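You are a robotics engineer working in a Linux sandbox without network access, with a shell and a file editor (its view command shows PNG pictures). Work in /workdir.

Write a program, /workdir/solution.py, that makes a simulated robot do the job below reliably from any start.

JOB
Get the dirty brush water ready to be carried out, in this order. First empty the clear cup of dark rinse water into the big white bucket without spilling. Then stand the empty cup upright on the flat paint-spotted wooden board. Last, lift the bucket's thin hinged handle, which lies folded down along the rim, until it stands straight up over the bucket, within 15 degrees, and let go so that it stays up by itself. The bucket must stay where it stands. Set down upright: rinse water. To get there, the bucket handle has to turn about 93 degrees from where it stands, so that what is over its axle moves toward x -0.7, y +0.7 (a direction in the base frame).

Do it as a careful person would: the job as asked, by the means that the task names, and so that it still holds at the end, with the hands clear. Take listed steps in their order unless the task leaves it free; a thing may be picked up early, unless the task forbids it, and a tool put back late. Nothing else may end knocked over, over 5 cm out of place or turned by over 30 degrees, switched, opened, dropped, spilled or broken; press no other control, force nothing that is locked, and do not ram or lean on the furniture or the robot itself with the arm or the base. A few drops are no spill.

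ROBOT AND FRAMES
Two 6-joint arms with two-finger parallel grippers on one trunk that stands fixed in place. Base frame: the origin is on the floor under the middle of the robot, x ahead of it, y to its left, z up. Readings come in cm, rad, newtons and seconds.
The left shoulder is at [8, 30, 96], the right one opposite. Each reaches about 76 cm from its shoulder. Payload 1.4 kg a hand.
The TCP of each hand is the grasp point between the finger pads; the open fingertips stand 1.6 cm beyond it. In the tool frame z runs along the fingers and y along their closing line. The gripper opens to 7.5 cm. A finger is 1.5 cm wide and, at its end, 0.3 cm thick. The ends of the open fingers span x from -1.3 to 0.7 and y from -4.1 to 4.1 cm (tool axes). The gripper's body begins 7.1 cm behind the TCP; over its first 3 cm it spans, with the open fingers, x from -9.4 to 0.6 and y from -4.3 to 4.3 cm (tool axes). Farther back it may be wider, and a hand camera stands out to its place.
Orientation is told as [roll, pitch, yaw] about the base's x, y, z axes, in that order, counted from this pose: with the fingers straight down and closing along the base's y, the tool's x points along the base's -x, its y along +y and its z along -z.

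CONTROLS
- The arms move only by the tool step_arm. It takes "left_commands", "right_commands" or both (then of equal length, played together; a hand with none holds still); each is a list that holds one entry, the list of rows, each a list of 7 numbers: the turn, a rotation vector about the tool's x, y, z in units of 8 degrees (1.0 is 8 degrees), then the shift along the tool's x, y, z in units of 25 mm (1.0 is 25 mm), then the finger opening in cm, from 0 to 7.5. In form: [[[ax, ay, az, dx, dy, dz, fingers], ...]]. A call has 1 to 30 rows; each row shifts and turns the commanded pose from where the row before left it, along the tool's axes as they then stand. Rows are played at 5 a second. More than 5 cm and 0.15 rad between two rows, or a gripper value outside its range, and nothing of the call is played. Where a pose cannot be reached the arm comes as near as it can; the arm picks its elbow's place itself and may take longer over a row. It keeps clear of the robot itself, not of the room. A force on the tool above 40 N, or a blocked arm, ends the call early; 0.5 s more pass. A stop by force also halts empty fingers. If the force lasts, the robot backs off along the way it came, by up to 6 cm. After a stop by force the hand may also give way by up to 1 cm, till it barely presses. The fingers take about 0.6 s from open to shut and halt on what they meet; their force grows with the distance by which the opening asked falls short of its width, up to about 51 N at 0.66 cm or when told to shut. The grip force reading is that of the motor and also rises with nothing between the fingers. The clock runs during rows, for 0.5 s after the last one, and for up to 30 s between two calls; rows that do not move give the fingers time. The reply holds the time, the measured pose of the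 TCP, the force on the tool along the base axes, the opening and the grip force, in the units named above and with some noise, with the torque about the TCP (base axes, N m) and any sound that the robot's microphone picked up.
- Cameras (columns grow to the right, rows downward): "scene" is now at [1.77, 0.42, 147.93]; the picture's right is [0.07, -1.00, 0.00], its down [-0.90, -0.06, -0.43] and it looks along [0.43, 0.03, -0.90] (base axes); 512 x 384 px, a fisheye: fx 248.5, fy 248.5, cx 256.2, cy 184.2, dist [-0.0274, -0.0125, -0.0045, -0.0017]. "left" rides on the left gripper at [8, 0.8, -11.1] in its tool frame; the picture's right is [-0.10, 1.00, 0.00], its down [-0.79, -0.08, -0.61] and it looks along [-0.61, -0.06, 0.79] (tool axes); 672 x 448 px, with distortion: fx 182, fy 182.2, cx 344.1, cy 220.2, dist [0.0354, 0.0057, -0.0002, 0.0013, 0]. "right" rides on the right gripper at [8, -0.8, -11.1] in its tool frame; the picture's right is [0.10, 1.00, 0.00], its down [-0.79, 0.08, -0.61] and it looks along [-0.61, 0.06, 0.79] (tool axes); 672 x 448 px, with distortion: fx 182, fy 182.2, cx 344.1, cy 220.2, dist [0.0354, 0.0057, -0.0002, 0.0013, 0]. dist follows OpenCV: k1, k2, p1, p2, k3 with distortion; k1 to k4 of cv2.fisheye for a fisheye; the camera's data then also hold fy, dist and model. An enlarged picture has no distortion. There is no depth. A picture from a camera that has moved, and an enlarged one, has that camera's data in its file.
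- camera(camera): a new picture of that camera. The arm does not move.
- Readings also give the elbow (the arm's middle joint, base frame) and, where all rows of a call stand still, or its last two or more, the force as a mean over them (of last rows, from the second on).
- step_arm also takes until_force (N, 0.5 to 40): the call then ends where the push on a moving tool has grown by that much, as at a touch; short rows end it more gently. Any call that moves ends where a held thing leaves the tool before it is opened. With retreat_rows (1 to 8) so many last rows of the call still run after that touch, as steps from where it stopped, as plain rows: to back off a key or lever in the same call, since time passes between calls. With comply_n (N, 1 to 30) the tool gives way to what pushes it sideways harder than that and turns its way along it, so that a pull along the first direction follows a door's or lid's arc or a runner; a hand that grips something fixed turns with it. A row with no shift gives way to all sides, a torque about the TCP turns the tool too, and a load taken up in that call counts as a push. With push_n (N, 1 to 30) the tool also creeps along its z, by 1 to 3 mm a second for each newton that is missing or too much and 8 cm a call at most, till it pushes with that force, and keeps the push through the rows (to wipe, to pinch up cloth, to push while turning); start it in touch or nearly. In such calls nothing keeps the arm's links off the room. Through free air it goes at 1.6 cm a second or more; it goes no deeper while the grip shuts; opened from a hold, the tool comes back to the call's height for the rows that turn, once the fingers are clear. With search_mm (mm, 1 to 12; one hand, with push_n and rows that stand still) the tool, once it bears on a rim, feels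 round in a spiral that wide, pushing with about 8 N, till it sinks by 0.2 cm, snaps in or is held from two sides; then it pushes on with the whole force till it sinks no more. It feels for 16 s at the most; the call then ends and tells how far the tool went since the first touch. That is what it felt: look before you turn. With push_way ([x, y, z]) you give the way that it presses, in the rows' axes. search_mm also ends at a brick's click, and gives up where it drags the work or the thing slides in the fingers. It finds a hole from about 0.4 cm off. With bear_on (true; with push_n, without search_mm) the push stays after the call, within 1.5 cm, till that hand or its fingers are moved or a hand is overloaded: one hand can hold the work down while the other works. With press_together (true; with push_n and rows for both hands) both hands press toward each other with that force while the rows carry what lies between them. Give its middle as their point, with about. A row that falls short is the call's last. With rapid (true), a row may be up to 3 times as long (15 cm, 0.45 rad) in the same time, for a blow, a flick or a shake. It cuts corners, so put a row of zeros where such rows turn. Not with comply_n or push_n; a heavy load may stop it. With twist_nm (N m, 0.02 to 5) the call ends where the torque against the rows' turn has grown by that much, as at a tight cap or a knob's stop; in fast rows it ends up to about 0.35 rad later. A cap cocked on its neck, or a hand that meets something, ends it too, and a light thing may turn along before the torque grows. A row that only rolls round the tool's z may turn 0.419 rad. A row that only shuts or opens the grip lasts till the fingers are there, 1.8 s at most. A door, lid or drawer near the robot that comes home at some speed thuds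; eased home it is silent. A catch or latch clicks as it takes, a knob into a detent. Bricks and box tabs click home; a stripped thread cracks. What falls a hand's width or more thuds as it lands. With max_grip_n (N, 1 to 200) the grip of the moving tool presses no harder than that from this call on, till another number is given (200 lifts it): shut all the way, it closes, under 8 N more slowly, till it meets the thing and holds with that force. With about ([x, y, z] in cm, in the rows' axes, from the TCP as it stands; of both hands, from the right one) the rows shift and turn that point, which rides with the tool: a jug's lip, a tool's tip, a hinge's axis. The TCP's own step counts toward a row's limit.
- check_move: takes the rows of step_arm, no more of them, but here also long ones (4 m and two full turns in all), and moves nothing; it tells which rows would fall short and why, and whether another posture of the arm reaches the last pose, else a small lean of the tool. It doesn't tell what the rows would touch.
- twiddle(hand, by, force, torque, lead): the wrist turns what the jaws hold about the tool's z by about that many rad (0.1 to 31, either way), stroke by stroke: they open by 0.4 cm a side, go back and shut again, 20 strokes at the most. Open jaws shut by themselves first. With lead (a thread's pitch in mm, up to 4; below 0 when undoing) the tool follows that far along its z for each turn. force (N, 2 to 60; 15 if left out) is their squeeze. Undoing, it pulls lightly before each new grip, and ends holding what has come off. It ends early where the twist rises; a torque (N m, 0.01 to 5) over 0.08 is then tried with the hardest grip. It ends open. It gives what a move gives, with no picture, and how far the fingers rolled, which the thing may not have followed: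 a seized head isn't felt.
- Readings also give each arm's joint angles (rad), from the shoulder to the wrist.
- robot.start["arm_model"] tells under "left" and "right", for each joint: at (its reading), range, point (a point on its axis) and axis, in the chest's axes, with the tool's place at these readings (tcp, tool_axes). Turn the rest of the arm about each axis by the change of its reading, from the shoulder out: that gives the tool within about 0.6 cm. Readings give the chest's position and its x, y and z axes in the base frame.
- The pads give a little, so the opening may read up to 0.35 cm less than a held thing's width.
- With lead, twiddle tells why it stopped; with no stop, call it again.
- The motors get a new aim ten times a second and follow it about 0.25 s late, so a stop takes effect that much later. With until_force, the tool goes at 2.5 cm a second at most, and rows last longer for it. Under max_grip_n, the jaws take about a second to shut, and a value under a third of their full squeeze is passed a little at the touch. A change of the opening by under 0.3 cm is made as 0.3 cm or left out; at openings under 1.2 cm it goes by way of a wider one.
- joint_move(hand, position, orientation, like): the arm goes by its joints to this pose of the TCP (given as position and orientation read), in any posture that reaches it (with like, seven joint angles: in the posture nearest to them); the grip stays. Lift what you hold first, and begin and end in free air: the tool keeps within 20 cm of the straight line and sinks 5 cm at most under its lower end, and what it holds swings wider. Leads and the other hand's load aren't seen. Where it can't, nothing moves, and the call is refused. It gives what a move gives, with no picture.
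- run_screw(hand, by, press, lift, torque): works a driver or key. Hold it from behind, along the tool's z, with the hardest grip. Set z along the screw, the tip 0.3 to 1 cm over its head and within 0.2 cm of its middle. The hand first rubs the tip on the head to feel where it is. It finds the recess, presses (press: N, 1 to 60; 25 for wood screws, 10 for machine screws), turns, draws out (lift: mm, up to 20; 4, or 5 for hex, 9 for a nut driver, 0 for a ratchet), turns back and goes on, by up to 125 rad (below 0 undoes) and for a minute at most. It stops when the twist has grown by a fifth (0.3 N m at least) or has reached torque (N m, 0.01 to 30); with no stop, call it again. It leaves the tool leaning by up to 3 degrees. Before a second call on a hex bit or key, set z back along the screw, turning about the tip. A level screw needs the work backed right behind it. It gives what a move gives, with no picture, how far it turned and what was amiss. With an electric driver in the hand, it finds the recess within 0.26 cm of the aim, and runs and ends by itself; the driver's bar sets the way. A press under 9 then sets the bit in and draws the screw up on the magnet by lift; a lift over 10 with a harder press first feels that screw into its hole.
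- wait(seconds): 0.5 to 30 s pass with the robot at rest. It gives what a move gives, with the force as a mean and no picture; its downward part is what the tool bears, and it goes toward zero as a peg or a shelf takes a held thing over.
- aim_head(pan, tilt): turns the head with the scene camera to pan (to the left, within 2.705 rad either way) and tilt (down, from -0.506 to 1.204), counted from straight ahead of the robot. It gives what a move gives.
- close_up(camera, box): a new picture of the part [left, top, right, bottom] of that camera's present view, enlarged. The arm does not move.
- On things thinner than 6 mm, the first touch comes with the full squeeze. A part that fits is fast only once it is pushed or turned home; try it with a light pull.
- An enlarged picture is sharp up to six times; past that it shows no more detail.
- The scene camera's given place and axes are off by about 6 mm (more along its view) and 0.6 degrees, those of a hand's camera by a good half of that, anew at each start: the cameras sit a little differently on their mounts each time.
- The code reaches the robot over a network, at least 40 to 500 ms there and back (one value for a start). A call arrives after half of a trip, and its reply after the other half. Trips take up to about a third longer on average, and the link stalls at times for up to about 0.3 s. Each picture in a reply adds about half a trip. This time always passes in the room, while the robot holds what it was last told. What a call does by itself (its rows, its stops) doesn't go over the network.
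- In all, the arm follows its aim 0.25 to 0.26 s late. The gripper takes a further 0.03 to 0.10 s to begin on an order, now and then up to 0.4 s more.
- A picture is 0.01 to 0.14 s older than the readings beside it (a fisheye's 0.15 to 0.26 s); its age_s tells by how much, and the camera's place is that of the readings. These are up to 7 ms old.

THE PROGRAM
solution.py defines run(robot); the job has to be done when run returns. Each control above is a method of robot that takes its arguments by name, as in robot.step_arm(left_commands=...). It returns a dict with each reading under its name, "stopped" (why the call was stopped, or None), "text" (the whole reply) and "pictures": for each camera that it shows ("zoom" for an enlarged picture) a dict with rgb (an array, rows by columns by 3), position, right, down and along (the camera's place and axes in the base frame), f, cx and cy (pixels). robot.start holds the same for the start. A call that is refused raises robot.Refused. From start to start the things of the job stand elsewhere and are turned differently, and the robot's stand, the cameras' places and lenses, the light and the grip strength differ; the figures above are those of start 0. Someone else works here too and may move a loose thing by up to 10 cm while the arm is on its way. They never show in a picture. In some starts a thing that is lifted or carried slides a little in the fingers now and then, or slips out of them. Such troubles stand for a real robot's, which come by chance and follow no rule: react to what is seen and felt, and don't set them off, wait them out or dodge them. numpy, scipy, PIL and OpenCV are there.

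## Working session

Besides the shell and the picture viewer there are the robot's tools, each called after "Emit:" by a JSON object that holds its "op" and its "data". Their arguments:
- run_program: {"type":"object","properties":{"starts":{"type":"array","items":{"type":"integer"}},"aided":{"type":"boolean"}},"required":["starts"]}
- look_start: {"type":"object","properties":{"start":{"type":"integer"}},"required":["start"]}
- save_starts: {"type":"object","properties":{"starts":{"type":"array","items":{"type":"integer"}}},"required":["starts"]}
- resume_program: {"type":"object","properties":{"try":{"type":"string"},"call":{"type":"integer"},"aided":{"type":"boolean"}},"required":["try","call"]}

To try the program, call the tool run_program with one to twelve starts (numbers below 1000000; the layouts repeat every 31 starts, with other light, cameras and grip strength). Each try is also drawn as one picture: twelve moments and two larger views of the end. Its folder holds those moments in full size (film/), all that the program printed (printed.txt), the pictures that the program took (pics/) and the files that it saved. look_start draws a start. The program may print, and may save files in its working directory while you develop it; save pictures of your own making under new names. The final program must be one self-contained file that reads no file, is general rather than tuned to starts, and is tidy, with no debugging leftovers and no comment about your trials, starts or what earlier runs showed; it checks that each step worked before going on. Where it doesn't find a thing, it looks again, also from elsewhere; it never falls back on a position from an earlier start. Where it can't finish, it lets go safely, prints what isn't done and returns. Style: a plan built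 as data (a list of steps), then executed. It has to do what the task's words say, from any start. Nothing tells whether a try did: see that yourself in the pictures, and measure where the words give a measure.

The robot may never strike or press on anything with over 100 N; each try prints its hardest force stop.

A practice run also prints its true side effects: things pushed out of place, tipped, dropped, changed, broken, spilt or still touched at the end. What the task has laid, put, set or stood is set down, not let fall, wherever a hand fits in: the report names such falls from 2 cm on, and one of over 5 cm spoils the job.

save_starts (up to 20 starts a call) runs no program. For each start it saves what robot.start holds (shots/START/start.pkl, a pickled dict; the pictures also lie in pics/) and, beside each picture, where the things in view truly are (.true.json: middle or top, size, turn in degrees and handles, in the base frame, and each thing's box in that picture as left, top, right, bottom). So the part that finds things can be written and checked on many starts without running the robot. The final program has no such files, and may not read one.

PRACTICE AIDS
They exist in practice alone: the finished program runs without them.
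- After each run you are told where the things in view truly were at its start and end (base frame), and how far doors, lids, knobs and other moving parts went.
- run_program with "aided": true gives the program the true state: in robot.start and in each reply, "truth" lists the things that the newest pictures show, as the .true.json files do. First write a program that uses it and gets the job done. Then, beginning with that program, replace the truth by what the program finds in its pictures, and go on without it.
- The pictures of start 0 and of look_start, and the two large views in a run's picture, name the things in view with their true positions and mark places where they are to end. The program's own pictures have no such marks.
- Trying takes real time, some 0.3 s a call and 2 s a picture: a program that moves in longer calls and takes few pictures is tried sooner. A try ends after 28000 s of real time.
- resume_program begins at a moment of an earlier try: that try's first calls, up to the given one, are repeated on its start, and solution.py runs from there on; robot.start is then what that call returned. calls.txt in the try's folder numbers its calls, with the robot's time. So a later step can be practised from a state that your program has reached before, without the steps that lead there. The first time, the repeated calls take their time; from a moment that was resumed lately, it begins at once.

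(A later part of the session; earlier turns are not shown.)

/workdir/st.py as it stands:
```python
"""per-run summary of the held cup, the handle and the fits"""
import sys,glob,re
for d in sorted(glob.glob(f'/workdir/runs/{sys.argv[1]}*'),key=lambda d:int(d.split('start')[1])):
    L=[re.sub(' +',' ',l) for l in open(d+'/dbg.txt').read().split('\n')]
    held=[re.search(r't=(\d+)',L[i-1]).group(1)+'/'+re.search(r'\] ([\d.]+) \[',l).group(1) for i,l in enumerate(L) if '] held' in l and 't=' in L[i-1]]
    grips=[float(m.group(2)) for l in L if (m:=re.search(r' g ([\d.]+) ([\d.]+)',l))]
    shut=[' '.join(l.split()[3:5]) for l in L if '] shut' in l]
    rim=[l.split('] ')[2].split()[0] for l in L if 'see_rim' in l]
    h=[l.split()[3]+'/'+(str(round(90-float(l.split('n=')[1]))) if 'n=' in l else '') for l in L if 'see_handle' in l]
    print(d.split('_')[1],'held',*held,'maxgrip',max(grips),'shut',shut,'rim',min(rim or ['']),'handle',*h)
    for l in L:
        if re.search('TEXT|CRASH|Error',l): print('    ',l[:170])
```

Emit:
{"op": "run_program", "data": {"starts": [12,1,2,3,4,5,6,7], "aided": true}}

```text
start 12: the program ran to its end; ended at 181 s after 123 calls; force stops 0; side effects: none; picture: runs/020_start12/film.png
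truly, at the start (base frame, cm): rinse water cup middle [44.7, -29.3, 81.0], turned 1.0 degrees; bucket middle [50.0, 2.0, 89.2], turned 45.0 degrees; drying board middle [46.0, 28.0, 76.3], turned 0.0 degrees; bucket handle middle [59.4, -7.4, 99.8], turned to 93.0 degrees (shut 93.0, open -93.0); used paper towel middle [42.5, -51.0, 76.4], its own corners [[51.8, -47.1, 76.9], [35.2, -44.5, 76.0], [33.3, -55.1, 76.4], [49.8, -57.6, 76.3]], 100% lying open; grey floor tile middle [63.0, 29.0, 76.4], turned -85.0 degrees; single doorway tile middle [63.0, 37.5, 78.9], turned -90.0 degrees; fine paint brush middle [58.8, -51.0, 76.3], turned 86.0 degrees; palette lid middle [52.9, -35.3, 76.9], turned -90.0 degrees; castle grey paint bottle cap middle [64.5, -59.5, 87.5], turned -150.0 degrees; overhead camera middle [54.6, -34.0, 102.7], turned to -35.0 degrees (shut -35.0, open 35.0); coiled steel cable middle [40.3, -82.0, 105.7]; bare floor tile middle [71.5, 29.0, 76.3], turned -93.0 degrees; castle grey paint bottle middle [64.5, -59.5, 81.2], turned -150.0 degrees; primed floor tile middle [71.5, 37.0, 76.4], turned -89.0 degrees; corner doorway tile middle [61.5, -39.2, 78.9], turned 160.0 degrees
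truly, at the end (base frame, cm): rinse water cup middle [46.6, 26.9, 81.6], turned 51.0 degrees; bucket middle [50.0, 2.0, 89.2], turned 45.0 degrees; drying board middle [46.0, 28.0, 76.3], turned 0.0 degrees; bucket handle middle [49.7, 2.3, 113.8], turned to -1.9 degrees (shut 93.0, open -93.0); overhead camera middle [54.6, -34.0, 102.7], turned to -35.0 degrees (shut -35.0, open 35.0); used paper towel middle [42.5, -51.0, 76.4], its own corners [[51.8, -47.1, 76.9], [35.2, -44.5, 76.0], [33.3, -55.1, 76.4], [49.8, -57.6, 76.3]], 100% lying open; palette lid middle [52.9, -35.3, 76.9], turned -90.0 degrees; coiled steel cable middle [40.3, -82.0, 105.7]; fine paint brush middle [58.8, -51.0, 76.3], turned 86.0 degrees; corner doorway tile middle [61.5, -39.2, 78.9], turned 160.0 degrees; castle grey paint bottle cap middle [64.5, -59.5, 87.5], turned -150.0 degrees; single doorway tile middle [63.0, 37.5, 78.9], turned -90.0 degrees
truly, parts that move: bucket handle turns from 93 (shut) to -93 (open) degrees: 93 at the start, -1.9 to 93 on the way, -1.9 at the end; overhead camera turns from -35 (shut) to 35 (open) degrees: -35 at the start, -35 to -35 on the way, -35 at the end; overhead camera record key slides from 0 (shut) to 2 (open) mm: -0 at the start, -0 to -0 on the way, -0 at the end

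start 1: the program ran to its end; ended at 181 s after 137 calls; force stops 0; side effects: none; picture: runs/020_start1/film.png
truly, at the start (base frame, cm): rinse water cup middle [45.1, -33.0, 81.0], turned 122.0 degrees; bucket middle [55.0, 2.0, 89.2], turned 45.0 degrees; drying board middle [51.0, 28.0, 76.3], turned 0.0 degrees; bucket handle middle [64.4, -7.4, 99.8], turned to 93.0 degrees (shut 93.0, open -93.0); palette lid middle [57.9, -35.3, 76.9], turned -90.0 degrees; overhead camera middle [59.6, -34.0, 102.7], turned to -35.0 degrees (shut -35.0, open 35.0); used paper towel middle [47.5, -51.0, 76.4], its own corners [[56.8, -47.1, 76.9], [40.2, -44.5, 76.0], [38.3, -55.1, 76.4], [54.8, -57.6, 76.3]], 100% lying open; corner doorway tile middle [66.5, -39.2, 78.9], turned 160.0 degrees; grey floor tile middle [68.0, 29.0, 76.4], turned -85.0 degrees; single doorway tile middle [68.0, 37.5, 78.9], turned -90.0 degrees; fine paint brush middle [63.8, -51.0, 76.3], turned 86.0 degrees; bare floor tile middle [76.5, 29.0, 76.3], turned -93.0 degrees; primed floor tile middle [76.5, 37.0, 76.4], turned -89.0 degrees; castle grey paint bottle cap middle [69.5, -59.5, 87.5], turned -150.0 degrees; castle grey paint bottle middle [69.5, -59.5, 81.2], turned -150.0 degrees
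truly, at the end (base frame, cm): rinse water cup middle [51.3, 27.6, 81.6], turned 136.0 degrees; bucket middle [55.0, 2.0, 89.2], turned 45.0 degrees; drying board middle [51.0, 28.0, 76.3], turned 0.0 degrees; bucket handle middle [55.2, 1.8, 113.8], turned to 1.0 degrees (shut 93.0, open -93.0); used paper towel middle [47.5, -51.0, 76.4], its own corners [[56.8, -47.1, 76.9], [40.2, -44.5, 76.0], [38.3, -55.1, 76.4], [54.8, -57.6, 76.3]], 100% lying open; overhead camera middle [59.6, -34.0, 102.7], turned to -35.0 degrees (shut -35.0, open 35.0); coiled steel cable middle [45.3, -82.0, 105.7]; palette lid middle [57.9, -35.3, 76.9], turned -90.0 degrees; fine paint brush middle [63.8, -51.0, 76.3], turned 86.0 degrees
truly, parts that move: bucket handle turns from 93 (shut) to -93 (open) degrees: 93 at the start, 1 to 93 on the way, 1 at the end; overhead camera turns from -35 (shut) to 35 (open) degrees: -35 at the start, -35 to -35 on the way, -35 at the end; overhead camera record key slides from 0 (shut) to 2 (open) mm: -0 at the start, -0 to -0 on the way, -0 at the end
raise the bucket's handle: the right hand lost its hold

start 2: the program ran to its end; ended at 193 s after 139 calls; force stops 0; side effects: none; picture: runs/020_start2/film.png
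truly, at the start (base frame, cm): rinse water cup middle [52.2, -29.2, 81.0], turned 153.0 degrees; bucket middle [55.0, -3.0, 89.2], turned 45.0 degrees; drying board middle [51.0, 23.0, 76.3], turned 0.0 degrees; bucket handle middle [64.4, -12.4, 99.8], turned to 93.0 degrees (shut 93.0, open -93.0); used paper towel middle [47.5, -56.0, 76.4], its own corners [[56.8, -52.1, 76.9], [40.2, -49.5, 76.0], [38.3, -60.1, 76.4], [54.8, -62.6, 76.3]], 100% lying open; single doorway tile middle [68.0, 32.5, 78.9], turned -90.0 degrees; grey floor tile middle [68.0, 24.0, 76.4], turned -85.0 degrees; palette lid middle [57.9, -40.3, 76.9], turned -90.0 degrees; fine paint brush middle [63.8, -56.0, 76.3], turned 86.0 degrees; overhead camera middle [59.6, -39.0, 102.7], turned to -35.0 degrees (shut -35.0, open 35.0); coiled steel cable middle [45.3, -87.0, 105.7]; primed floor tile middle [76.5, 32.0, 76.4], turned -89.0 degrees; bare floor tile middle [76.5, 24.0, 76.3], turned -93.0 degrees; corner doorway tile middle [66.5, -44.2, 78.9], turned 160.0 degrees; castle grey paint bottle middle [69.5, -64.5, 81.2], turned -150.0 degrees; red basecoat brush middle [76.5, 41.8, 76.4], turned 5.0 degrees
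truly, at the end (base frame, cm): rinse water cup middle [51.2, 22.6, 81.6], turned 171.0 degrees; bucket middle [55.0, -3.0, 89.2], turned 45.0 degrees; drying board middle [51.0, 23.0, 76.3], turned 0.0 degrees; bucket handle middle [54.7, -2.7, 113.8], turned to -2.0 degrees (shut 93.0, open -93.0); overhead camera middle [59.6, -39.0, 102.7], turned to -35.0 degrees (shut -35.0, open 35.0); used paper towel middle [47.5, -56.0, 76.4], its own corners [[56.8, -52.1, 76.9], [40.2, -49.5, 76.0], [38.3, -60.1, 76.4], [54.8, -62.6, 76.3]], 100% lying open; palette lid middle [57.9, -40.3, 76.9], turned -90.0 degrees; coiled steel cable middle [45.3, -87.0, 105.7]
truly, parts that move: bucket handle turns from 93 (shut) to -93 (open) degrees: 93 at the start, -2 to 93 on the way, -2 at the end; overhead camera turns from -35 (shut) to 35 (open) degrees: -35 at the start, -35 to -35 on the way, -35 at the end; overhead camera record key slides from 0 (shut) to 2 (open) mm: -0 at the start, -0 to -0 on the way, -0 at the end
stand the cup on the board: the cup isn't where it was

start 3: the program ran to its end; ended at 159 s after 125 calls; force stops 0; side effects: none; picture: runs/020_start3/film.png
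truly, at the start (base frame, cm): rinse water cup middle [44.7, -33.8, 81.0], turned -15.0 degrees; bucket middle [55.0, -3.0, 89.2], turned 45.0 degrees; drying board middle [51.0, 23.0, 76.3], turned 0.0 degrees; bucket handle middle [64.4, -12.4, 99.8], turned to 93.0 degrees (shut 93.0, open -93.0); palette lid middle [57.9, -40.3, 76.9], turned -90.0 degrees; overhead camera middle [59.6, -39.0, 102.7], turned to -35.0 degrees (shut -35.0, open 35.0); used paper towel middle [47.5, -56.0, 76.4], its own corners [[56.8, -52.1, 76.9], [40.2, -49.5, 76.0], [38.3, -60.1, 76.4], [54.8, -62.6, 76.3]], 100% lying open; single doorway tile middle [68.0, 32.5, 78.9], turned -90.0 degrees; grey floor tile middle [68.0, 24.0, 76.4], turned -85.0 degrees; fine paint brush middle [63.8, -56.0, 76.3], turned 86.0 degrees; primed floor tile middle [76.5, 32.0, 76.4], turned -89.0 degrees; bare floor tile middle [76.5, 24.0, 76.3], turned -93.0 degrees; red basecoat brush middle [76.5, 41.8, 76.4], turned 5.0 degrees
truly, at the end (base frame, cm): rinse water cup middle [51.9, 22.5, 81.6], turned 6.0 degrees; bucket middle [55.0, -3.0, 89.2], turned 45.0 degrees; drying board middle [51.0, 23.0, 76.3], turned 0.0 degrees; bucket handle middle [54.9, -2.9, 113.8], turned to -0.5 degrees (shut 93.0, open -93.0); overhead camera middle [59.6, -39.0, 102.7], turned to -35.0 degrees (shut -35.0, open 35.0); used paper towel middle [47.5, -56.0, 76.4], its own corners [[56.8, -52.1, 76.9], [40.2, -49.5, 76.0], [38.3, -60.1, 76.4], [54.8, -62.6, 76.3]], 100% lying open; palette lid middle [57.9, -40.3, 76.9], turned -90.0 degrees
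truly, parts that move: bucket handle turns from 93 (shut) to -93 (open) degrees: 93 at the start, -0.5 to 93 on the way, -0.5 at the end; overhead camera turns from -35 (shut) to 35 (open) degrees: -35 at the start, -35 to -35 on the way, -35 at the end; overhead camera record key slides from 0 (shut) to 2 (open) mm: -0 at the start, -0 to -0 on the way, -0 at the end

start 4: the program ran to its end; ended at 185 s after 128 calls; force stops 0; side effects: none; picture: runs/020_start4/film.png
truly, at the start (base frame, cm): rinse water cup middle [47.8, -28.9, 81.0], turned -152.0 degrees; bucket middle [60.0, -3.0, 89.2], turned 45.0 degrees; drying board middle [56.0, 23.0, 76.3], turned 0.0 degrees; bucket handle middle [69.4, -12.4, 99.8], turned to 93.0 degrees (shut 93.0, open -93.0); used paper towel middle [52.5, -56.0, 76.4], its own corners [[61.8, -52.1, 76.9], [45.2, -49.5, 76.0], [43.3, -60.1, 76.4], [59.8, -62.6, 76.3]], 100% lying open; grey floor tile middle [73.0, 24.0, 76.4], turned -85.0 degrees; single doorway tile middle [73.0, 32.5, 78.9], turned -90.0 degrees; palette lid middle [62.9, -40.3, 76.9], turned -90.0 degrees; fine paint brush middle [68.8, -56.0, 76.3], turned 86.0 degrees; overhead camera middle [64.6, -39.0, 102.7], turned to -35.0 degrees (shut -35.0, open 35.0); primed floor tile middle [81.5, 32.0, 76.4], turned -89.0 degrees; bare floor tile middle [81.5, 24.0, 76.3], turned -93.0 degrees; corner doorway tile middle [71.5, -44.2, 78.9], turned 160.0 degrees; castle grey paint bottle cap middle [74.5, -64.5, 87.5], turned -150.0 degrees
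truly, at the end (base frame, cm): rinse water cup middle [56.2, 22.8, 81.6], turned -149.0 degrees; bucket middle [60.0, -3.0, 89.2], turned 45.0 degrees; drying board middle [56.0, 23.0, 76.3], turned 0.0 degrees; bucket handle middle [59.9, -2.9, 113.8], turned to -0.8 degrees (shut 93.0, open -93.0); used paper towel middle [52.5, -56.0, 76.4], its own corners [[61.8, -52.1, 76.9], [45.2, -49.5, 76.0], [43.3, -60.1, 76.4], [59.8, -62.6, 76.3]], 100% lying open; overhead camera middle [64.6, -39.0, 102.7], turned to -35.0 degrees (shut -35.0, open 35.0); palette lid middle [62.9, -40.3, 76.9], turned -90.0 degrees
truly, parts that move: bucket handle turns from 93 (shut) to -93 (open) degrees: 93 at the start, -0.8 to 93 on the way, -0.8 at the end; overhead camera turns from -35 (shut) to 35 (open) degrees: -35 at the start, -35 to -35 on the way, -35 at the end; overhead camera record key slides from 0 (shut) to 2 (open) mm: -0 at the start, -0 to -0 on the way, -0 at the end

start 5: the program ran to its end; ended at 157 s after 119 calls; force stops 0; side effects: none; picture: runs/020_start5/film.png
truly, at the start (base frame, cm): rinse water cup middle [61.2, -30.0, 81.0], turned -26.0 degrees; bucket middle [55.0, -3.0, 89.2], turned 45.0 degrees; drying board middle [51.0, 23.0, 76.3], turned 0.0 degrees; bucket handle middle [64.4, -12.4, 99.8], turned to 93.0 degrees (shut 93.0, open -93.0); palette lid middle [57.9, -40.3, 76.9], turned -90.0 degrees; overhead camera middle [59.6, -39.0, 102.7], turned to -35.0 degrees (shut -35.0, open 35.0); used paper towel middle [47.5, -56.0, 76.4], its own corners [[56.8, -52.1, 76.9], [40.2, -49.5, 76.0], [38.3, -60.1, 76.4], [54.8, -62.6, 76.3]], 100% lying open; single doorway tile middle [68.0, 32.5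, 78.9], turned -90.0 degrees; grey floor tile middle [68.0, 24.0, 76.4], turned -85.0 degrees; corner doorway tile middle [66.5, -44.2, 78.9], turned 160.0 degrees; fine paint brush middle [63.8, -56.0, 76.3], turned 86.0 degrees; primed floor tile middle [76.5, 32.0, 76.4], turned -89.0 degrees; bare floor tile middle [76.5, 24.0, 76.3], turned -93.0 degrees; red basecoat brush middle [76.5, 41.8, 76.4], turned 5.0 degrees
truly, at the end (base frame, cm): rinse water cup middle [51.7, 23.0, 81.6], turned -22.0 degrees; bucket middle [55.0, -3.0, 89.2], turned 45.0 degrees; drying board middle [51.0, 23.0, 76.3], turned 0.0 degrees; bucket handle middle [55.2, -3.2, 113.8], turned to 1.2 degrees (shut 93.0, open -93.0); overhead camera middle [59.6, -39.0, 102.7], turned to -35.0 degrees (shut -35.0, open 35.0); used paper towel middle [47.5, -56.0, 76.4], its own corners [[56.8, -52.1, 76.9], [40.2, -49.5, 76.0], [38.3, -60.1, 76.4], [54.8, -62.6, 76.3]], 100% lying open; palette lid middle [57.9, -40.3, 76.9], turned -90.0 degrees; coiled steel cable middle [45.3, -87.0, 105.7]
truly, parts that move: bucket handle turns from 93 (shut) to -93 (open) degrees: 93 at the start, 1.2 to 93 on the way, 1.2 at the end; overhead camera turns from -35 (shut) to 35 (open) degrees: -35 at the start, -35 to -35 on the way, -35 at the end; overhead camera record key slides from 0 (shut) to 2 (open) mm: -0 at the start, -0 to -0 on the way, -0 at the end

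start 6: the program ran to its end; ended at 149 s after 122 calls; force stops 0; side effects: none; picture: runs/020_start6/film.png
truly, at the start (base frame, cm): rinse water cup middle [46.1, -34.3, 81.0], turned 63.0 degrees; bucket middle [60.0, -3.0, 89.2], turned 45.0 degrees; drying board middle [56.0, 23.0, 76.3], turned 0.0 degrees; bucket handle middle [69.4, -12.4, 99.8], turned to 93.0 degrees (shut 93.0, open -93.0); palette lid middle [62.9, -40.3, 76.9], turned -90.0 degrees; overhead camera middle [64.6, -39.0, 102.7], turned to -35.0 degrees (shut -35.0, open 35.0); used paper towel middle [52.5, -56.0, 76.4], its own corners [[61.8, -52.1, 76.9], [45.2, -49.5, 76.0], [43.3, -60.1, 76.4], [59.8, -62.6, 76.3]], 100% lying open; single doorway tile middle [73.0, 32.5, 78.9], turned -90.0 degrees; grey floor tile middle [73.0, 24.0, 76.4], turned -85.0 degrees; corner doorway tile middle [71.5, -44.2, 78.9], turned 160.0 degrees; fine paint brush middle [68.8, -56.0, 76.3], turned 86.0 degrees; primed floor tile middle [81.5, 32.0, 76.4], turned -89.0 degrees; bare floor tile middle [81.5, 24.0, 76.3], turned -93.0 degrees
truly, at the end (base frame, cm): rinse water cup middle [56.8, 22.5, 81.6], turned 70.0 degrees; bucket middle [60.0, -3.0, 89.2], turned 45.0 degrees; drying board middle [56.0, 23.0, 76.3], turned 0.0 degrees; bucket handle middle [60.0, -3.0, 113.8], turned to 0.0 degrees (shut 93.0, open -93.0); used paper towel middle [52.5, -56.0, 76.4], its own corners [[61.8, -52.1, 76.9], [45.2, -49.5, 76.0], [43.3, -60.1, 76.4], [59.8, -62.6, 76.3]], 100% lying open; overhead camera middle [64.6, -39.0, 102.7], turned to -35.0 degrees (shut -35.0, open 35.0); palette lid middle [62.9, -40.3, 76.9], turned -90.0 degrees
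truly, parts that move: bucket handle turns from 93 (shut) to -93 (open) degrees: 93 at the start, 0 to 93 on the way, 0 at the end; overhead camera turns from -35 (shut) to 35 (open) degrees: -35 at the start, -35 to -35 on the way, -35 at the end; overhead camera record key slides from 0 (shut) to 2 (open) mm: -0 at the start, -0 to -0 on the way, -0 at the end

start 7: the program ran to its end; ended at 163 s after 128 calls; force stops 0; side effects: none; picture: runs/020_start7/film.png
truly, at the start (base frame, cm): rinse water cup middle [47.7, -32.8, 81.0], turned 22.0 degrees; bucket middle [60.0, -3.0, 89.2], turned 45.0 degrees; drying board middle [56.0, 23.0, 76.3], turned 0.0 degrees; bucket handle middle [69.4, -12.4, 99.8], turned to 93.0 degrees (shut 93.0, open -93.0); used paper towel middle [52.5, -56.0, 76.4], its own corners [[61.8, -52.1, 76.9], [45.2, -49.5, 76.0], [43.3, -60.1, 76.4], [59.8, -62.6, 76.3]], 100% lying open; single doorway tile middle [73.0, 32.5, 78.9], turned -90.0 degrees; grey floor tile middle [73.0, 24.0, 76.4], turned -85.0 degrees; palette lid middle [62.9, -40.3, 76.9], turned -90.0 degrees; coiled steel cable middle [50.3, -87.0, 105.7]; fine paint brush middle [68.8, -56.0, 76.3], turned 86.0 degrees; overhead camera middle [64.6, -39.0, 102.7], turned to -35.0 degrees (shut -35.0, open 35.0); primed floor tile middle [81.5, 32.0, 76.4], turned -89.0 degrees; bare floor tile middle [81.5, 24.0, 76.3], turned -93.0 degrees
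truly, at the end (base frame, cm): rinse water cup middle [55.7, 23.1, 81.6], turned 30.0 degrees; bucket middle [60.0, -3.0, 89.2], turned 45.0 degrees; drying board middle [56.0, 23.0, 76.3], turned 0.0 degrees; bucket handle middle [59.6, -2.6, 113.8], turned to -2.2 degrees (shut 93.0, open -93.0); used paper towel middle [52.5, -56.0, 76.4], its own corners [[61.8, -52.1, 76.9], [45.2, -49.5, 76.0], [43.3, -60.1, 76.4], [59.8, -62.6, 76.3]], 100% lying open; overhead camera middle [64.6, -39.0, 102.7], turned to -35.0 degrees (shut -35.0, open 35.0)
truly, parts that move: bucket handle turns from 93 (shut) to -93 (open) degrees: 93 at the start, -2.2 to 93 on the way, -2.2 at the end; overhead camera turns from -35 (shut) to 35 (open) degrees: -35 at the start, -35 to -35 on the way, -35 at the end; overhead camera record key slides from 0 (shut) to 2 (open) mm: -0 at the start, -0 to -0 on the way, -0 at the end
```

```bash
cd /workdir && python3 st.py 020
```

```text
start1 held 1/6.72 0/6.7 2/6.7 1/6.7 1/6.7 0/6.7 maxgrip 9.8 shut ['14.15 1.0'] rim 0.26 handle -3.0/-3 -3.0/-3 87/86 90/89 91/89 90/89
     [106 131s] TEXT stopped in row 2 (right hand): the held thing left the tool; the commanded pose is now the measured one
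start2 held 2/6.56 1/6.54 2/6.54 1/6.54 1/6.7 0/6.7 maxgrip 8.6 shut ['14.21 1.02'] rim 0.27 handle -3.0/-3 88/90 89/92 90/92 90/92
start3 held 2/6.54 3/6.53 5/6.53 4/6.53 2/6.74 3/6.74 maxgrip 9.0 shut ['14.15 1.01'] rim 0.26 handle -3.0/-3 88/89 89/90 89/90 89/90
start4 held 1/6.6 6/6.58 6/6.58 4/6.58 1/6.72 1/6.72 maxgrip 8.4 shut ['14.15 1.03'] rim 0.24 handle -3.0/-3 90/91 90/91 90/91
start5 held 2/6.64 7/6.61 9/6.59 7/6.59 0/6.71 1/6.71 maxgrip 8.6 shut ['13.79 1.04'] rim 0.25 handle -3.0/-3 84/83 89/89 89/89 89/89
start6 held 1/6.8 2/6.58 3/6.58 3/6.58 0/6.79 1/6.79 maxgrip 9.7 shut ['14.11 1.05'] rim 0.3 handle -3.0/-3 87/88 90/90 90/90 90/90
start7 held 2/6.52 3/6.52 1/6.52 0/6.52 1/6.78 1/6.78 maxgrip 8.7 shut ['14.0 1.03'] rim 0.27 handle -3.0/-3 91/92 91/92 91/92
start12 held 2/6.86 4/6.74 6/6.74 5/6.74 1/6.66 1/6.66 maxgrip 11.0 shut ['14.19 1.01'] rim 0.26 handle -3.0/-3 81/82 88/89 90/92 90/92 90/92
```

```bash
cd /workdir && wc -l src/*.py && cat b.sh && cat src/10_head.py src/20_pictures.py
```

```text
   78 src/10_head.py
  145 src/20_pictures.py
  116 src/30_things.py
   42 src/35_table.py
  191 src/40_arm.py
  367 src/50_job.py
   58 src/dev.py
   18 src/exp.py
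 1015 total
cd /workdir; cat src/[1-9][0-9]_*.py src/dev.py > solution.py; python3 -m py_compile solution.py
"""Empty the rinse cup into the bucket, stand it on the board and raise the bucket's handle.

Lengths are in cm and places in the base frame. The head camera finds the things; the hand
cameras, calibrated on the room's straight edges and on the fingers, guide the last centimetres.
"""
import cv2
import numpy as np
from scipy.spatial.transform import Rotation

TABLE = 76.0
CUP_HEIGHT, CUP_FOOT, CUP_RIM = 10.0, 2.65, 3.83
BUCKET_TOP, BUCKET_FOOT, BUCKET_NECK, BUCKET_RIM = 102.5, 10.25, 13.25, 13.85
BOARD_SIZE, BOARD_TOP = (11.0, 14.0), 76.6
AXLE_HEIGHT, AXLE_HEADING, WIRE_RADIUS, FOLDED = 100.5, 45.0, 14.45, -3.0
BEAD, WIRE, SLEEVE = 0.6, 0.2, 0.9

X, Y, Z = np.eye(3)
FINGERS_DOWN = np.diag([-1.0, 1.0, -1.0])
FINGER_CORNER = np.array([0.65, 0.0, 1.55])
LEAN = 60.0


class Failed(Exception):
    """A step of the job could not be done."""


class Slipped(Failed):
    """A move was cut short because something left the fingers."""


# ---------------------------------------------------------------- geometry

def turn(vector):
    return Rotation.from_rotvec(vector).as_matrix()


def turn_about(axis, degrees):
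    return turn(axis * np.radians(degrees))


def turn_of(matrix):
    return Rotation.from_matrix(matrix).as_rotvec()


def size(v):
    return np.linalg.norm(v, axis=-1)


def unit(v):
    return v / size(v)[..., None]


def toward(degrees):
    a = np.radians(degrees)
    return np.stack([np.cos(a), np.sin(a), 0 * a], -1)


def heading_of(v):
    return np.degrees(np.arctan2(v[1], v[0]))


def at_height(point, z):
    return np.array([point[0], point[1], z])


def hand_axes(heading, lean, roll=0.0):
    """Tool axes with the fingers leaning from straight down toward the heading, then rolled."""
    return turn_about(Z, heading) @ turn_about(Y, -lean) @ FINGERS_DOWN @ turn_about(Z, roll)


def arc(middle, radius, first=0.0, last=360.0, count=48):
    return middle + radius * toward(np.linspace(first, last, count + 1))


def lattice(*sides):
    return np.stack(np.meshgrid(*sides, indexing="ij"), -1).reshape(-1, len(sides))


# ---------------------------------------------------------------- pictures

class View:
    """A picture with its camera: maps between pixels and places."""

    def __init__(self, picture):
        self.rgb = np.ascontiguousarray(picture["rgb"], np.uint8)
        self.place = np.array(picture["position"], float)
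        self.axes = np.column_stack([picture["right"], picture["down"], picture["along"]]).astype(float)
        self.focal = np.array([picture["f"], picture.get("fy", picture["f"])], float)
        self.centre = np.array([picture["cx"], picture["cy"]], float)
        self.fisheye = picture.get("model") == "fisheye"
        self.dist = np.array(picture["dist"], float) if "dist" in picture else None

    def pixels(self, points):
        local = (np.asarray(points, float) - self.place) @ self.axes
        k = self.dist
        if self.fisheye:
            r = size(local[..., :2])[..., None] + 1e-9
            t = np.arctan2(r, local[..., 2:])
            flat = local[..., :2] / r * t * np.polyval([*k[::-1], 1], t * t)
        else:
            flat = local[..., :2] / np.maximum(local[..., 2:], 1e-3)
            if k is not None:
                r2 = np.sum(flat ** 2, -1, keepdims=True)
                skew = np.array([k[3], k[2]])
                flat = flat * (np.polyval([k[4], k[1], k[0], 1], r2) + 2 * (flat @ skew)[..., None]) + r2 * skew
        return flat * self.focal + self.centre

    def rays(self, pixels):
        flat = (np.asarray(pixels, float).reshape(-1, 2) - self.centre) / self.focal
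        if self.fisheye:
            flat = cv2.fisheye.undistortPoints(flat[:, None], np.eye(3), self.dist)[:, 0]
        elif self.dist is not None:
            flat = cv2.undistortPointsIter(flat[:, None], np.eye(3), self.dist, None, None,
                                           (cv2.TERM_CRITERIA_COUNT, 30, 0))[:, 0]
        return unit(np.column_stack([flat, np.ones(len(flat))]) @ self.axes.T)

    def box(self, point, radius):
        """The part of the picture that holds a ball of this radius."""
        ring = toward(np.arange(0, 360, 30)) @ sight_axes(self, point, self.axes[:, 1]).T
        seen, limit = self.pixels(point + radius * ring), np.array(self.rgb.shape[1::-1])
        low = np.clip(seen.min(0), 0, limit - 40)
        return [int(v) for v in (*low, *np.clip(seen.max(0), low + 40, limit))]


def sample(image, pixels):
    """The image's values at these pixels; zero outside of it."""
    flat = np.clip(pixels.reshape(-1, pixels.shape[-2], 2), -9, 9999).astype(np.float32)
    return cv2.remap(image, flat, None, cv2.INTER_LINEAR).reshape(pixels.shape[:-1] + image.shape[2:])


def smoothed(view, blur):
    return cv2.GaussianBlur(np.log(view.rgb.astype(np.float32) + 25), (0, 0), blur)


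def edge_field(view):
    """Each pixel's edge direction as a doubled angle, scaled from 0 to 1 by the edge's strength."""
    image = smoothed(view, 1.0)
    doubled = (((cv2.Scharr(image, -1, 1, 0) + 1j * cv2.Scharr(image, -1, 0, 1)) / 32) ** 2).mean(-1)
    strength = np.sqrt(np.abs(doubled)) + 1e-6
    doubled /= strength * (strength + 0.04)
    return np.dstack([doubled.real, doubled.imag]).astype(np.float32)


def line_field(view, blur, sign=1):
    """Like edge_field, for thin light lines (dark ones with sign -1)."""
    image = smoothed(view, blur).mean(-1) * -sign * blur ** 2 / 4
    xx, xy, yy = (cv2.Sobel(image, -1, 2 - n, n) for n in range(3))
    doubled = xx - yy + 2j * xy
    strength = np.clip(np.minimum(np.abs(doubled), xx + yy), 0, None)
    doubled *= strength / (strength + 0.04) / (np.abs(doubled) + 1e-6)
    return np.dstack([doubled.real, doubled.imag]).astype(np.float32)


class Outline:
    """Curves that should lie along a field's edges or lines, held as short pieces."""

    def __init__(self, view, field, curves):
        self.view, self.field = view, field
        self.points = np.vstack([(c[1:] + c[:-1]) / 2 for c in curves])
        way = np.vstack([np.diff(view.pixels(c), axis=0) for c in curves])
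        across = np.degrees(np.arctan2(way[:, 0], -way[:, 1]))
        self.normal, self.doubled = toward(across)[:, :2], toward(2 * across)[:, :2]

    def support(self, shifts=np.zeros((1, 3)), blur=None):
        """For each shift, how many pieces' worth of the curves the field bears out."""
        field = cv2.GaussianBlur(self.field, (0, 0), blur) if blur else self.field
        return np.concatenate([np.sum(sample(field, self.view.pixels(self.points + part[:, None])) * self.doubled, (1, 2))
                               for part in np.array_split(shifts, 1 + len(shifts) // 4000)])

    def pixels_per_cm(self, axes):
        moved = self.view.pixels(self.points + 0.1 * axes.T[:, None]) - self.view.pixels(self.points)
        return 10 * np.percentile(np.abs(np.sum(moved * self.normal, -1)), 80, axis=1)


def match(outlines, reach, axes=np.eye(3)):
    """Shifts the outlines, by up to reach along the axes, onto the picture. Gives the shift and its fit."""
    reach = np.array(reach, float)
    counts = np.ceil(reach * np.max([o.pixels_per_cm(axes) for o in outlines], 0) / 3).astype(int)
    shifts = lattice(*[np.linspace(-r, r, 2 * n + 1) for r, n in zip(reach, counts)])
    shifts = shifts[np.argsort(sum(o.support(shifts @ axes.T, 1.2) for o in outlines))[-60:]]
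    step = reach / np.maximum(counts, 1)
    for keep in (20, 8, 3, 1):
        step = step / 2
        shifts = np.unique((shifts[:, None] + lattice(*[(-1, 0, 1)] * 3) * step).reshape(-1, 3).round(5), axis=0)
        support = sum(o.support(shifts @ axes.T) for o in outlines)
        shifts = shifts[np.argsort(support)[-keep:]]
    return axes @ shifts[0], support.max() / sum(len(o.points) for o in outlines)


def sight_axes(view, point, up=Z):
    """Axes across, up and along the line of sight to the point."""
    along = unit(point - view.place)
    across = unit(np.cross(up, along))
    return np.column_stack([across, np.cross(along, across), along])


def square_up(view, room, span):
    """The turn that lines the picture's straight edges up with the room's axes, and its firmness."""
    grey = (255 * (cv2.cvtColor(view.rgb, cv2.COLOR_RGB2GRAY) / 255) ** 0.6).astype(np.uint8)
    ends = cv2.createLineSegmentDetector().detect(grey)[0]
    ends = np.zeros((0, 2, 2)) if ends is None else ends.reshape(-1, 2, 2)
    length = size(ends[:, 0] - ends[:, 1])
    ends, length = ends[length > 12], length[length > 12]
    if len(ends) < 20:
        return np.zeros(3), np.zeros((3, 3))
    a, b = view.rays(ends[:, 0]), view.rays(ends[:, 1])
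    normal, middle, weight = unit(np.cross(a, b)), unit(a + b), np.minimum(length, 80)

    def slants(turns):
        ways = np.swapaxes(turn(turns), -1, -2) @ room
        return (normal @ ways) / np.sqrt(np.maximum(1 - (middle @ ways) ** 2, 0.02))

    tries = np.radians(lattice(*[np.arange(-s, s + 0.1, 2.0) for s in span]))
    best = tries[np.argmax(np.exp(-(np.abs(slants(tries)).min(-1) / 0.035) ** 2) @ weight)]
    for width in (0.04, 0.03, 0.02, 0.015, 0.012, 0.012, 0.012):
        slant = slants(best + np.vstack([np.zeros(3), 1e-4 * np.eye(3)]))
        slant = slant[:, np.arange(len(weight)), np.abs(slant[0]).argmin(-1)]
        slope = (slant[1:] - slant[0]) / 1e-4
        pull = slope * weight * np.exp(-(slant[0] / (width + 0.2 / length)) ** 2)
        best = best - np.linalg.solve(pull @ slope.T + np.eye(3), pull @ slant[0])
    return best, pull @ slope.T
```

```bash
cd /workdir && cat src/30_things.py src/35_table.py
```

```text
# ---------------------------------------------------------------- the things in a picture

def finger_outline(opening):
    """The fingers' edges in tool axes, as the hand's camera sees them."""
    edges = [([0.65, 0.07, 1.55], [0.65, 0.19, 1.55], 4), ([0.4, 0.01, 1.6], [-0.6, 0.05, 1.6], 7),
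             ([-1.3, 0.04, 1.0], [-3.85, 0.19, -2.0], 13), ([0.7, 0.27, 1.2], [0.7, 0.78, -1.5], 15)]
    return [(np.linspace(*edge) + opening / 2 * Y) * [1, side, 1] for edge in edges for side in (1, -1)]


def flank(view, foot, low, high, side, count):
    """One side of the outline of a cone between two (radius, height) pairs; side 1 is the viewer's right."""
    radius, height = np.linspace(low, high, count + 1).T
    eye = view.place - foot
    taper = (high[0] - low[0]) / (high[1] - low[1])
    spread = np.degrees(np.arccos(np.clip((radius + taper * (eye[2] - height)) / size(eye[:2]), -1, 1)))
    return foot + height[:, None] * Z + radius[:, None] * toward(heading_of(eye) + side * spread)


def near_arc(view, middle, radius, half, count):
    facing = heading_of(view.place - middle)
    return arc(middle, radius, facing - half, facing + half, count)


def see_bucket(view, foot, reach):
    """The bucket's foot near the given one, and the fit."""
    field, height = edge_field(view), BUCKET_TOP - TABLE
    for r in (reach, 2.0):
        curves = [arc(foot + (height - 0.4) * Z, BUCKET_RIM), near_arc(view, foot + 0.3 * Z, BUCKET_FOOT, 65, 16)]
        curves += [flank(view, foot, (BUCKET_FOOT, 1), (BUCKET_NECK, height - 1), side, 8) for side in (1, -1)]
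        shift, fit = match([Outline(view, field, curves)], (r, r, 0))
        foot = foot + shift
    return foot, fit


def swing(angle):
    """The turn that raises the handle from level by this angle."""
    return turn_about(toward(AXLE_HEADING), -angle)


def wire(foot, angle, first, last, count):
    """A part of the raised handle, given by the headings that it spans when level."""
    return foot + (AXLE_HEIGHT - TABLE) * Z + arc(0, WIRE_RADIUS, first, last, count) @ swing(angle).T


def tube(view, curve, radius):
    """The two sides of the outline of a round rod along the curve."""
    across = unit(np.cross(np.gradient(curve, axis=0), curve - view.place))
    return [curve + radius * across, curve - radius * across]


def see_rim(view, foot, side, out, up):
    """The bucket's foot, up to so far out and up from the given one, as seen from beside its rim; and the fit.

    The handle lies folded on the viewer's right (side 1) or left (side -1).
    """
    field = edge_field(view)
    for reach in ((out, 0, up), (0.3, 0, 0.3)):
        eye = view.place - foot
        edge = heading_of(eye) + side * np.degrees(np.arccos(min(1, BUCKET_RIM / size(eye[:2]))))
        on_wire = AXLE_HEADING + side * (edge - AXLE_HEADING)
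        handle = wire(foot, 90 - side * (90 - FOLDED), on_wire - 36, on_wire - 2, 20)
        middle = foot + (BUCKET_TOP - TABLE - BEAD) * Z
        bead = arc(middle, BUCKET_RIM - BEAD, edge - 36 * side, edge - 6 * side, 14)
        round_end = arc(0, 1, -50, 50, 10) @ np.array([toward(edge), Z, Z])
        curves = [*tube(view, handle, WIRE), *tube(view, bead, BEAD), handle[-1] + WIRE * round_end,
                  middle + (BUCKET_RIM - BEAD) * toward(edge) + BEAD * round_end,
                  flank(view, foot, (12.16, 15.2), (12.84, 20.7), side, 30)]
        shift, fit = match([Outline(view, field, curves)], reach, turn_about(Z, edge))
        foot = foot + shift
    return foot, fit


def see_handle(view, foot):
    """The handle's angle over level: where its wire and sleeve are seen to stand, else on which side it lies."""
    edges, thin = edge_field(view), line_field(view, 1.2) + line_field(view, 1.2, -1)
    middle, shifts = AXLE_HEADING - 90, lattice(*[(-0.15, 0, 0.15)] * 3)

    def sleeve(angle):
        return wire(foot, angle, middle - 16, middle + 16, 12)

    def fit(angle):
        ends = [wire(foot, angle, middle + 22 * side, middle + 75 * side, 16) for side in (1, -1)]
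        outlines = [Outline(view, edges, tube(view, sleeve(angle), SLEEVE)), Outline(view, thin, ends)]
        return sum(o.support(shifts) for o in outlines).max() / sum(len(o.points) for o in outlines)

    angles = np.arange(60, 121)
    fits = np.convolve([fit(angle) for angle in angles], np.ones(3) / 3, "same")
    dbg('handle fit', fits.max())
    if fits.max() > 0.27:
        return angles[fits.argmax()]
    dbg('sleeve', max(fit(angle) for angle in range(178, 185)))
    return 180 - FOLDED if max(fit(angle) for angle in range(178, 185)) > 0.4 else FOLDED


def see_cup(view, foot, reach, axes=np.eye(3)):
    """The upright cup's foot near the given one, found by its light rings and its sides, and the fit."""
    edges = edge_field(view)
    lines = line_field(view, np.clip(0.09 * view.focal[0] / size(foot - view.place), 1.0, 2.0))
    for r in (reach, np.minimum(reach, 0.3)):
        rings = [arc(foot + (CUP_HEIGHT - 0.1) * Z, CUP_RIM), near_arc(view, foot + 8.7 * Z, 3.62, 60, 8),
                 near_arc(view, foot + 0.05 * Z, CUP_FOOT, 80, 12)]
        sides = [flank(view, foot, (2.79, 1.4), (3.58, 8.5), side, 12) for side in (1, -1)]
        sides += [near_arc(view, foot + z * Z, radius, 70, 10) for radius, z in ((CUP_FOOT, 0), (2.74, 1.3))]
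        shift, fit = match([Outline(view, lines, rings), Outline(view, edges, sides)], r, axes)
        foot = foot + shift
    return foot, fit


def see_water(view, grip):
    """The share of the held cup's lower half that is dark."""
    across = sight_axes(view, grip)[:, 0]
    points = grip + lattice(np.linspace(-1.5, 1.5, 12), np.linspace(-5, -1, 16)) @ [across, Z]
    grey = view.rgb.mean(-1).astype(np.float32)
    return np.mean(sample(grey, view.pixels(points)) < 0.45 * np.median(grey))


class TableMap:
    """The table round the bucket as if seen from straight above: where it shows bare mat, and where wood."""

    STEP = 0.25

    def __init__(self, view, bucket, height):
        xs, ys = np.arange(-26, 26, self.STEP), np.arange(-50, 50, self.STEP)
        self.places = (lattice(xs, ys, [0]) + at_height(bucket, height)).reshape(len(xs), len(ys), 3)
        image = np.log(cv2.GaussianBlur(view.rgb.astype(np.float32), (0, 0), 1.5) + 5)
        colour, distance = sample(image, view.pixels(self.places)), size(self.places - bucket)
        seen = colour.min(-1) > 1
        colour -= np.median(colour[seen & (distance > 20) & (xs > -12)[:, None]], 0)
        light, warmth = colour.mean(-1), colour[..., 0] - colour[..., 2]
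        white = np.median(warmth[distance < 8])
        self.wood = seen & (light > 0.4) & (warmth > white + 0.1)
        self.blue = seen & (light < 0.4) & (warmth < 0.4 * white)
        self.bare = seen & (light < 0.5) & (np.abs(warmth) < 0.22)


def see_board(view, bucket):
    """The middle of the board's top, found as a wooden oblong on the blue mat, and the share of it that shows."""
    table = TableMap(view, bucket, BOARD_TOP)
    wood, side = table.wood.astype(np.float32), np.arange(-11, 11.01, table.STEP)
    best = -np.inf
    for heading in range(0, 180, 5):
        beyond = np.max(np.abs(lattice(side, side) @ turn_about(Z, heading)[:2, :2]) - np.array(BOARD_SIZE) / 2, -1)
        inside, around = (part.reshape(len(side), -1) / part.sum() for part in (beyond < 0, np.abs(beyond - 1) < 1))
        score = cv2.filter2D(wood - table.blue, -1, inside - around)
        if score.max() > best:
            best, cell = score.max(), np.unravel_index(score.argmax(), score.shape)
            found = table.places[cell], cv2.filter2D(wood, -1, inside - around)[cell]
    return found


def see_free_mat(view, bucket):
    """Places on the table, each with the distance up to which the mat round it is bare."""
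    table = TableMap(view, bucket, TABLE)
    bare = cv2.morphologyEx(table.bare.astype(np.uint8), cv2.MORPH_CLOSE, np.ones((3, 3)))
    room = cv2.distanceTransform(bare, cv2.DIST_L2, 5) * table.STEP
    return table.places[::4, ::4].reshape(-1, 3), room[::4, ::4].ravel()
```

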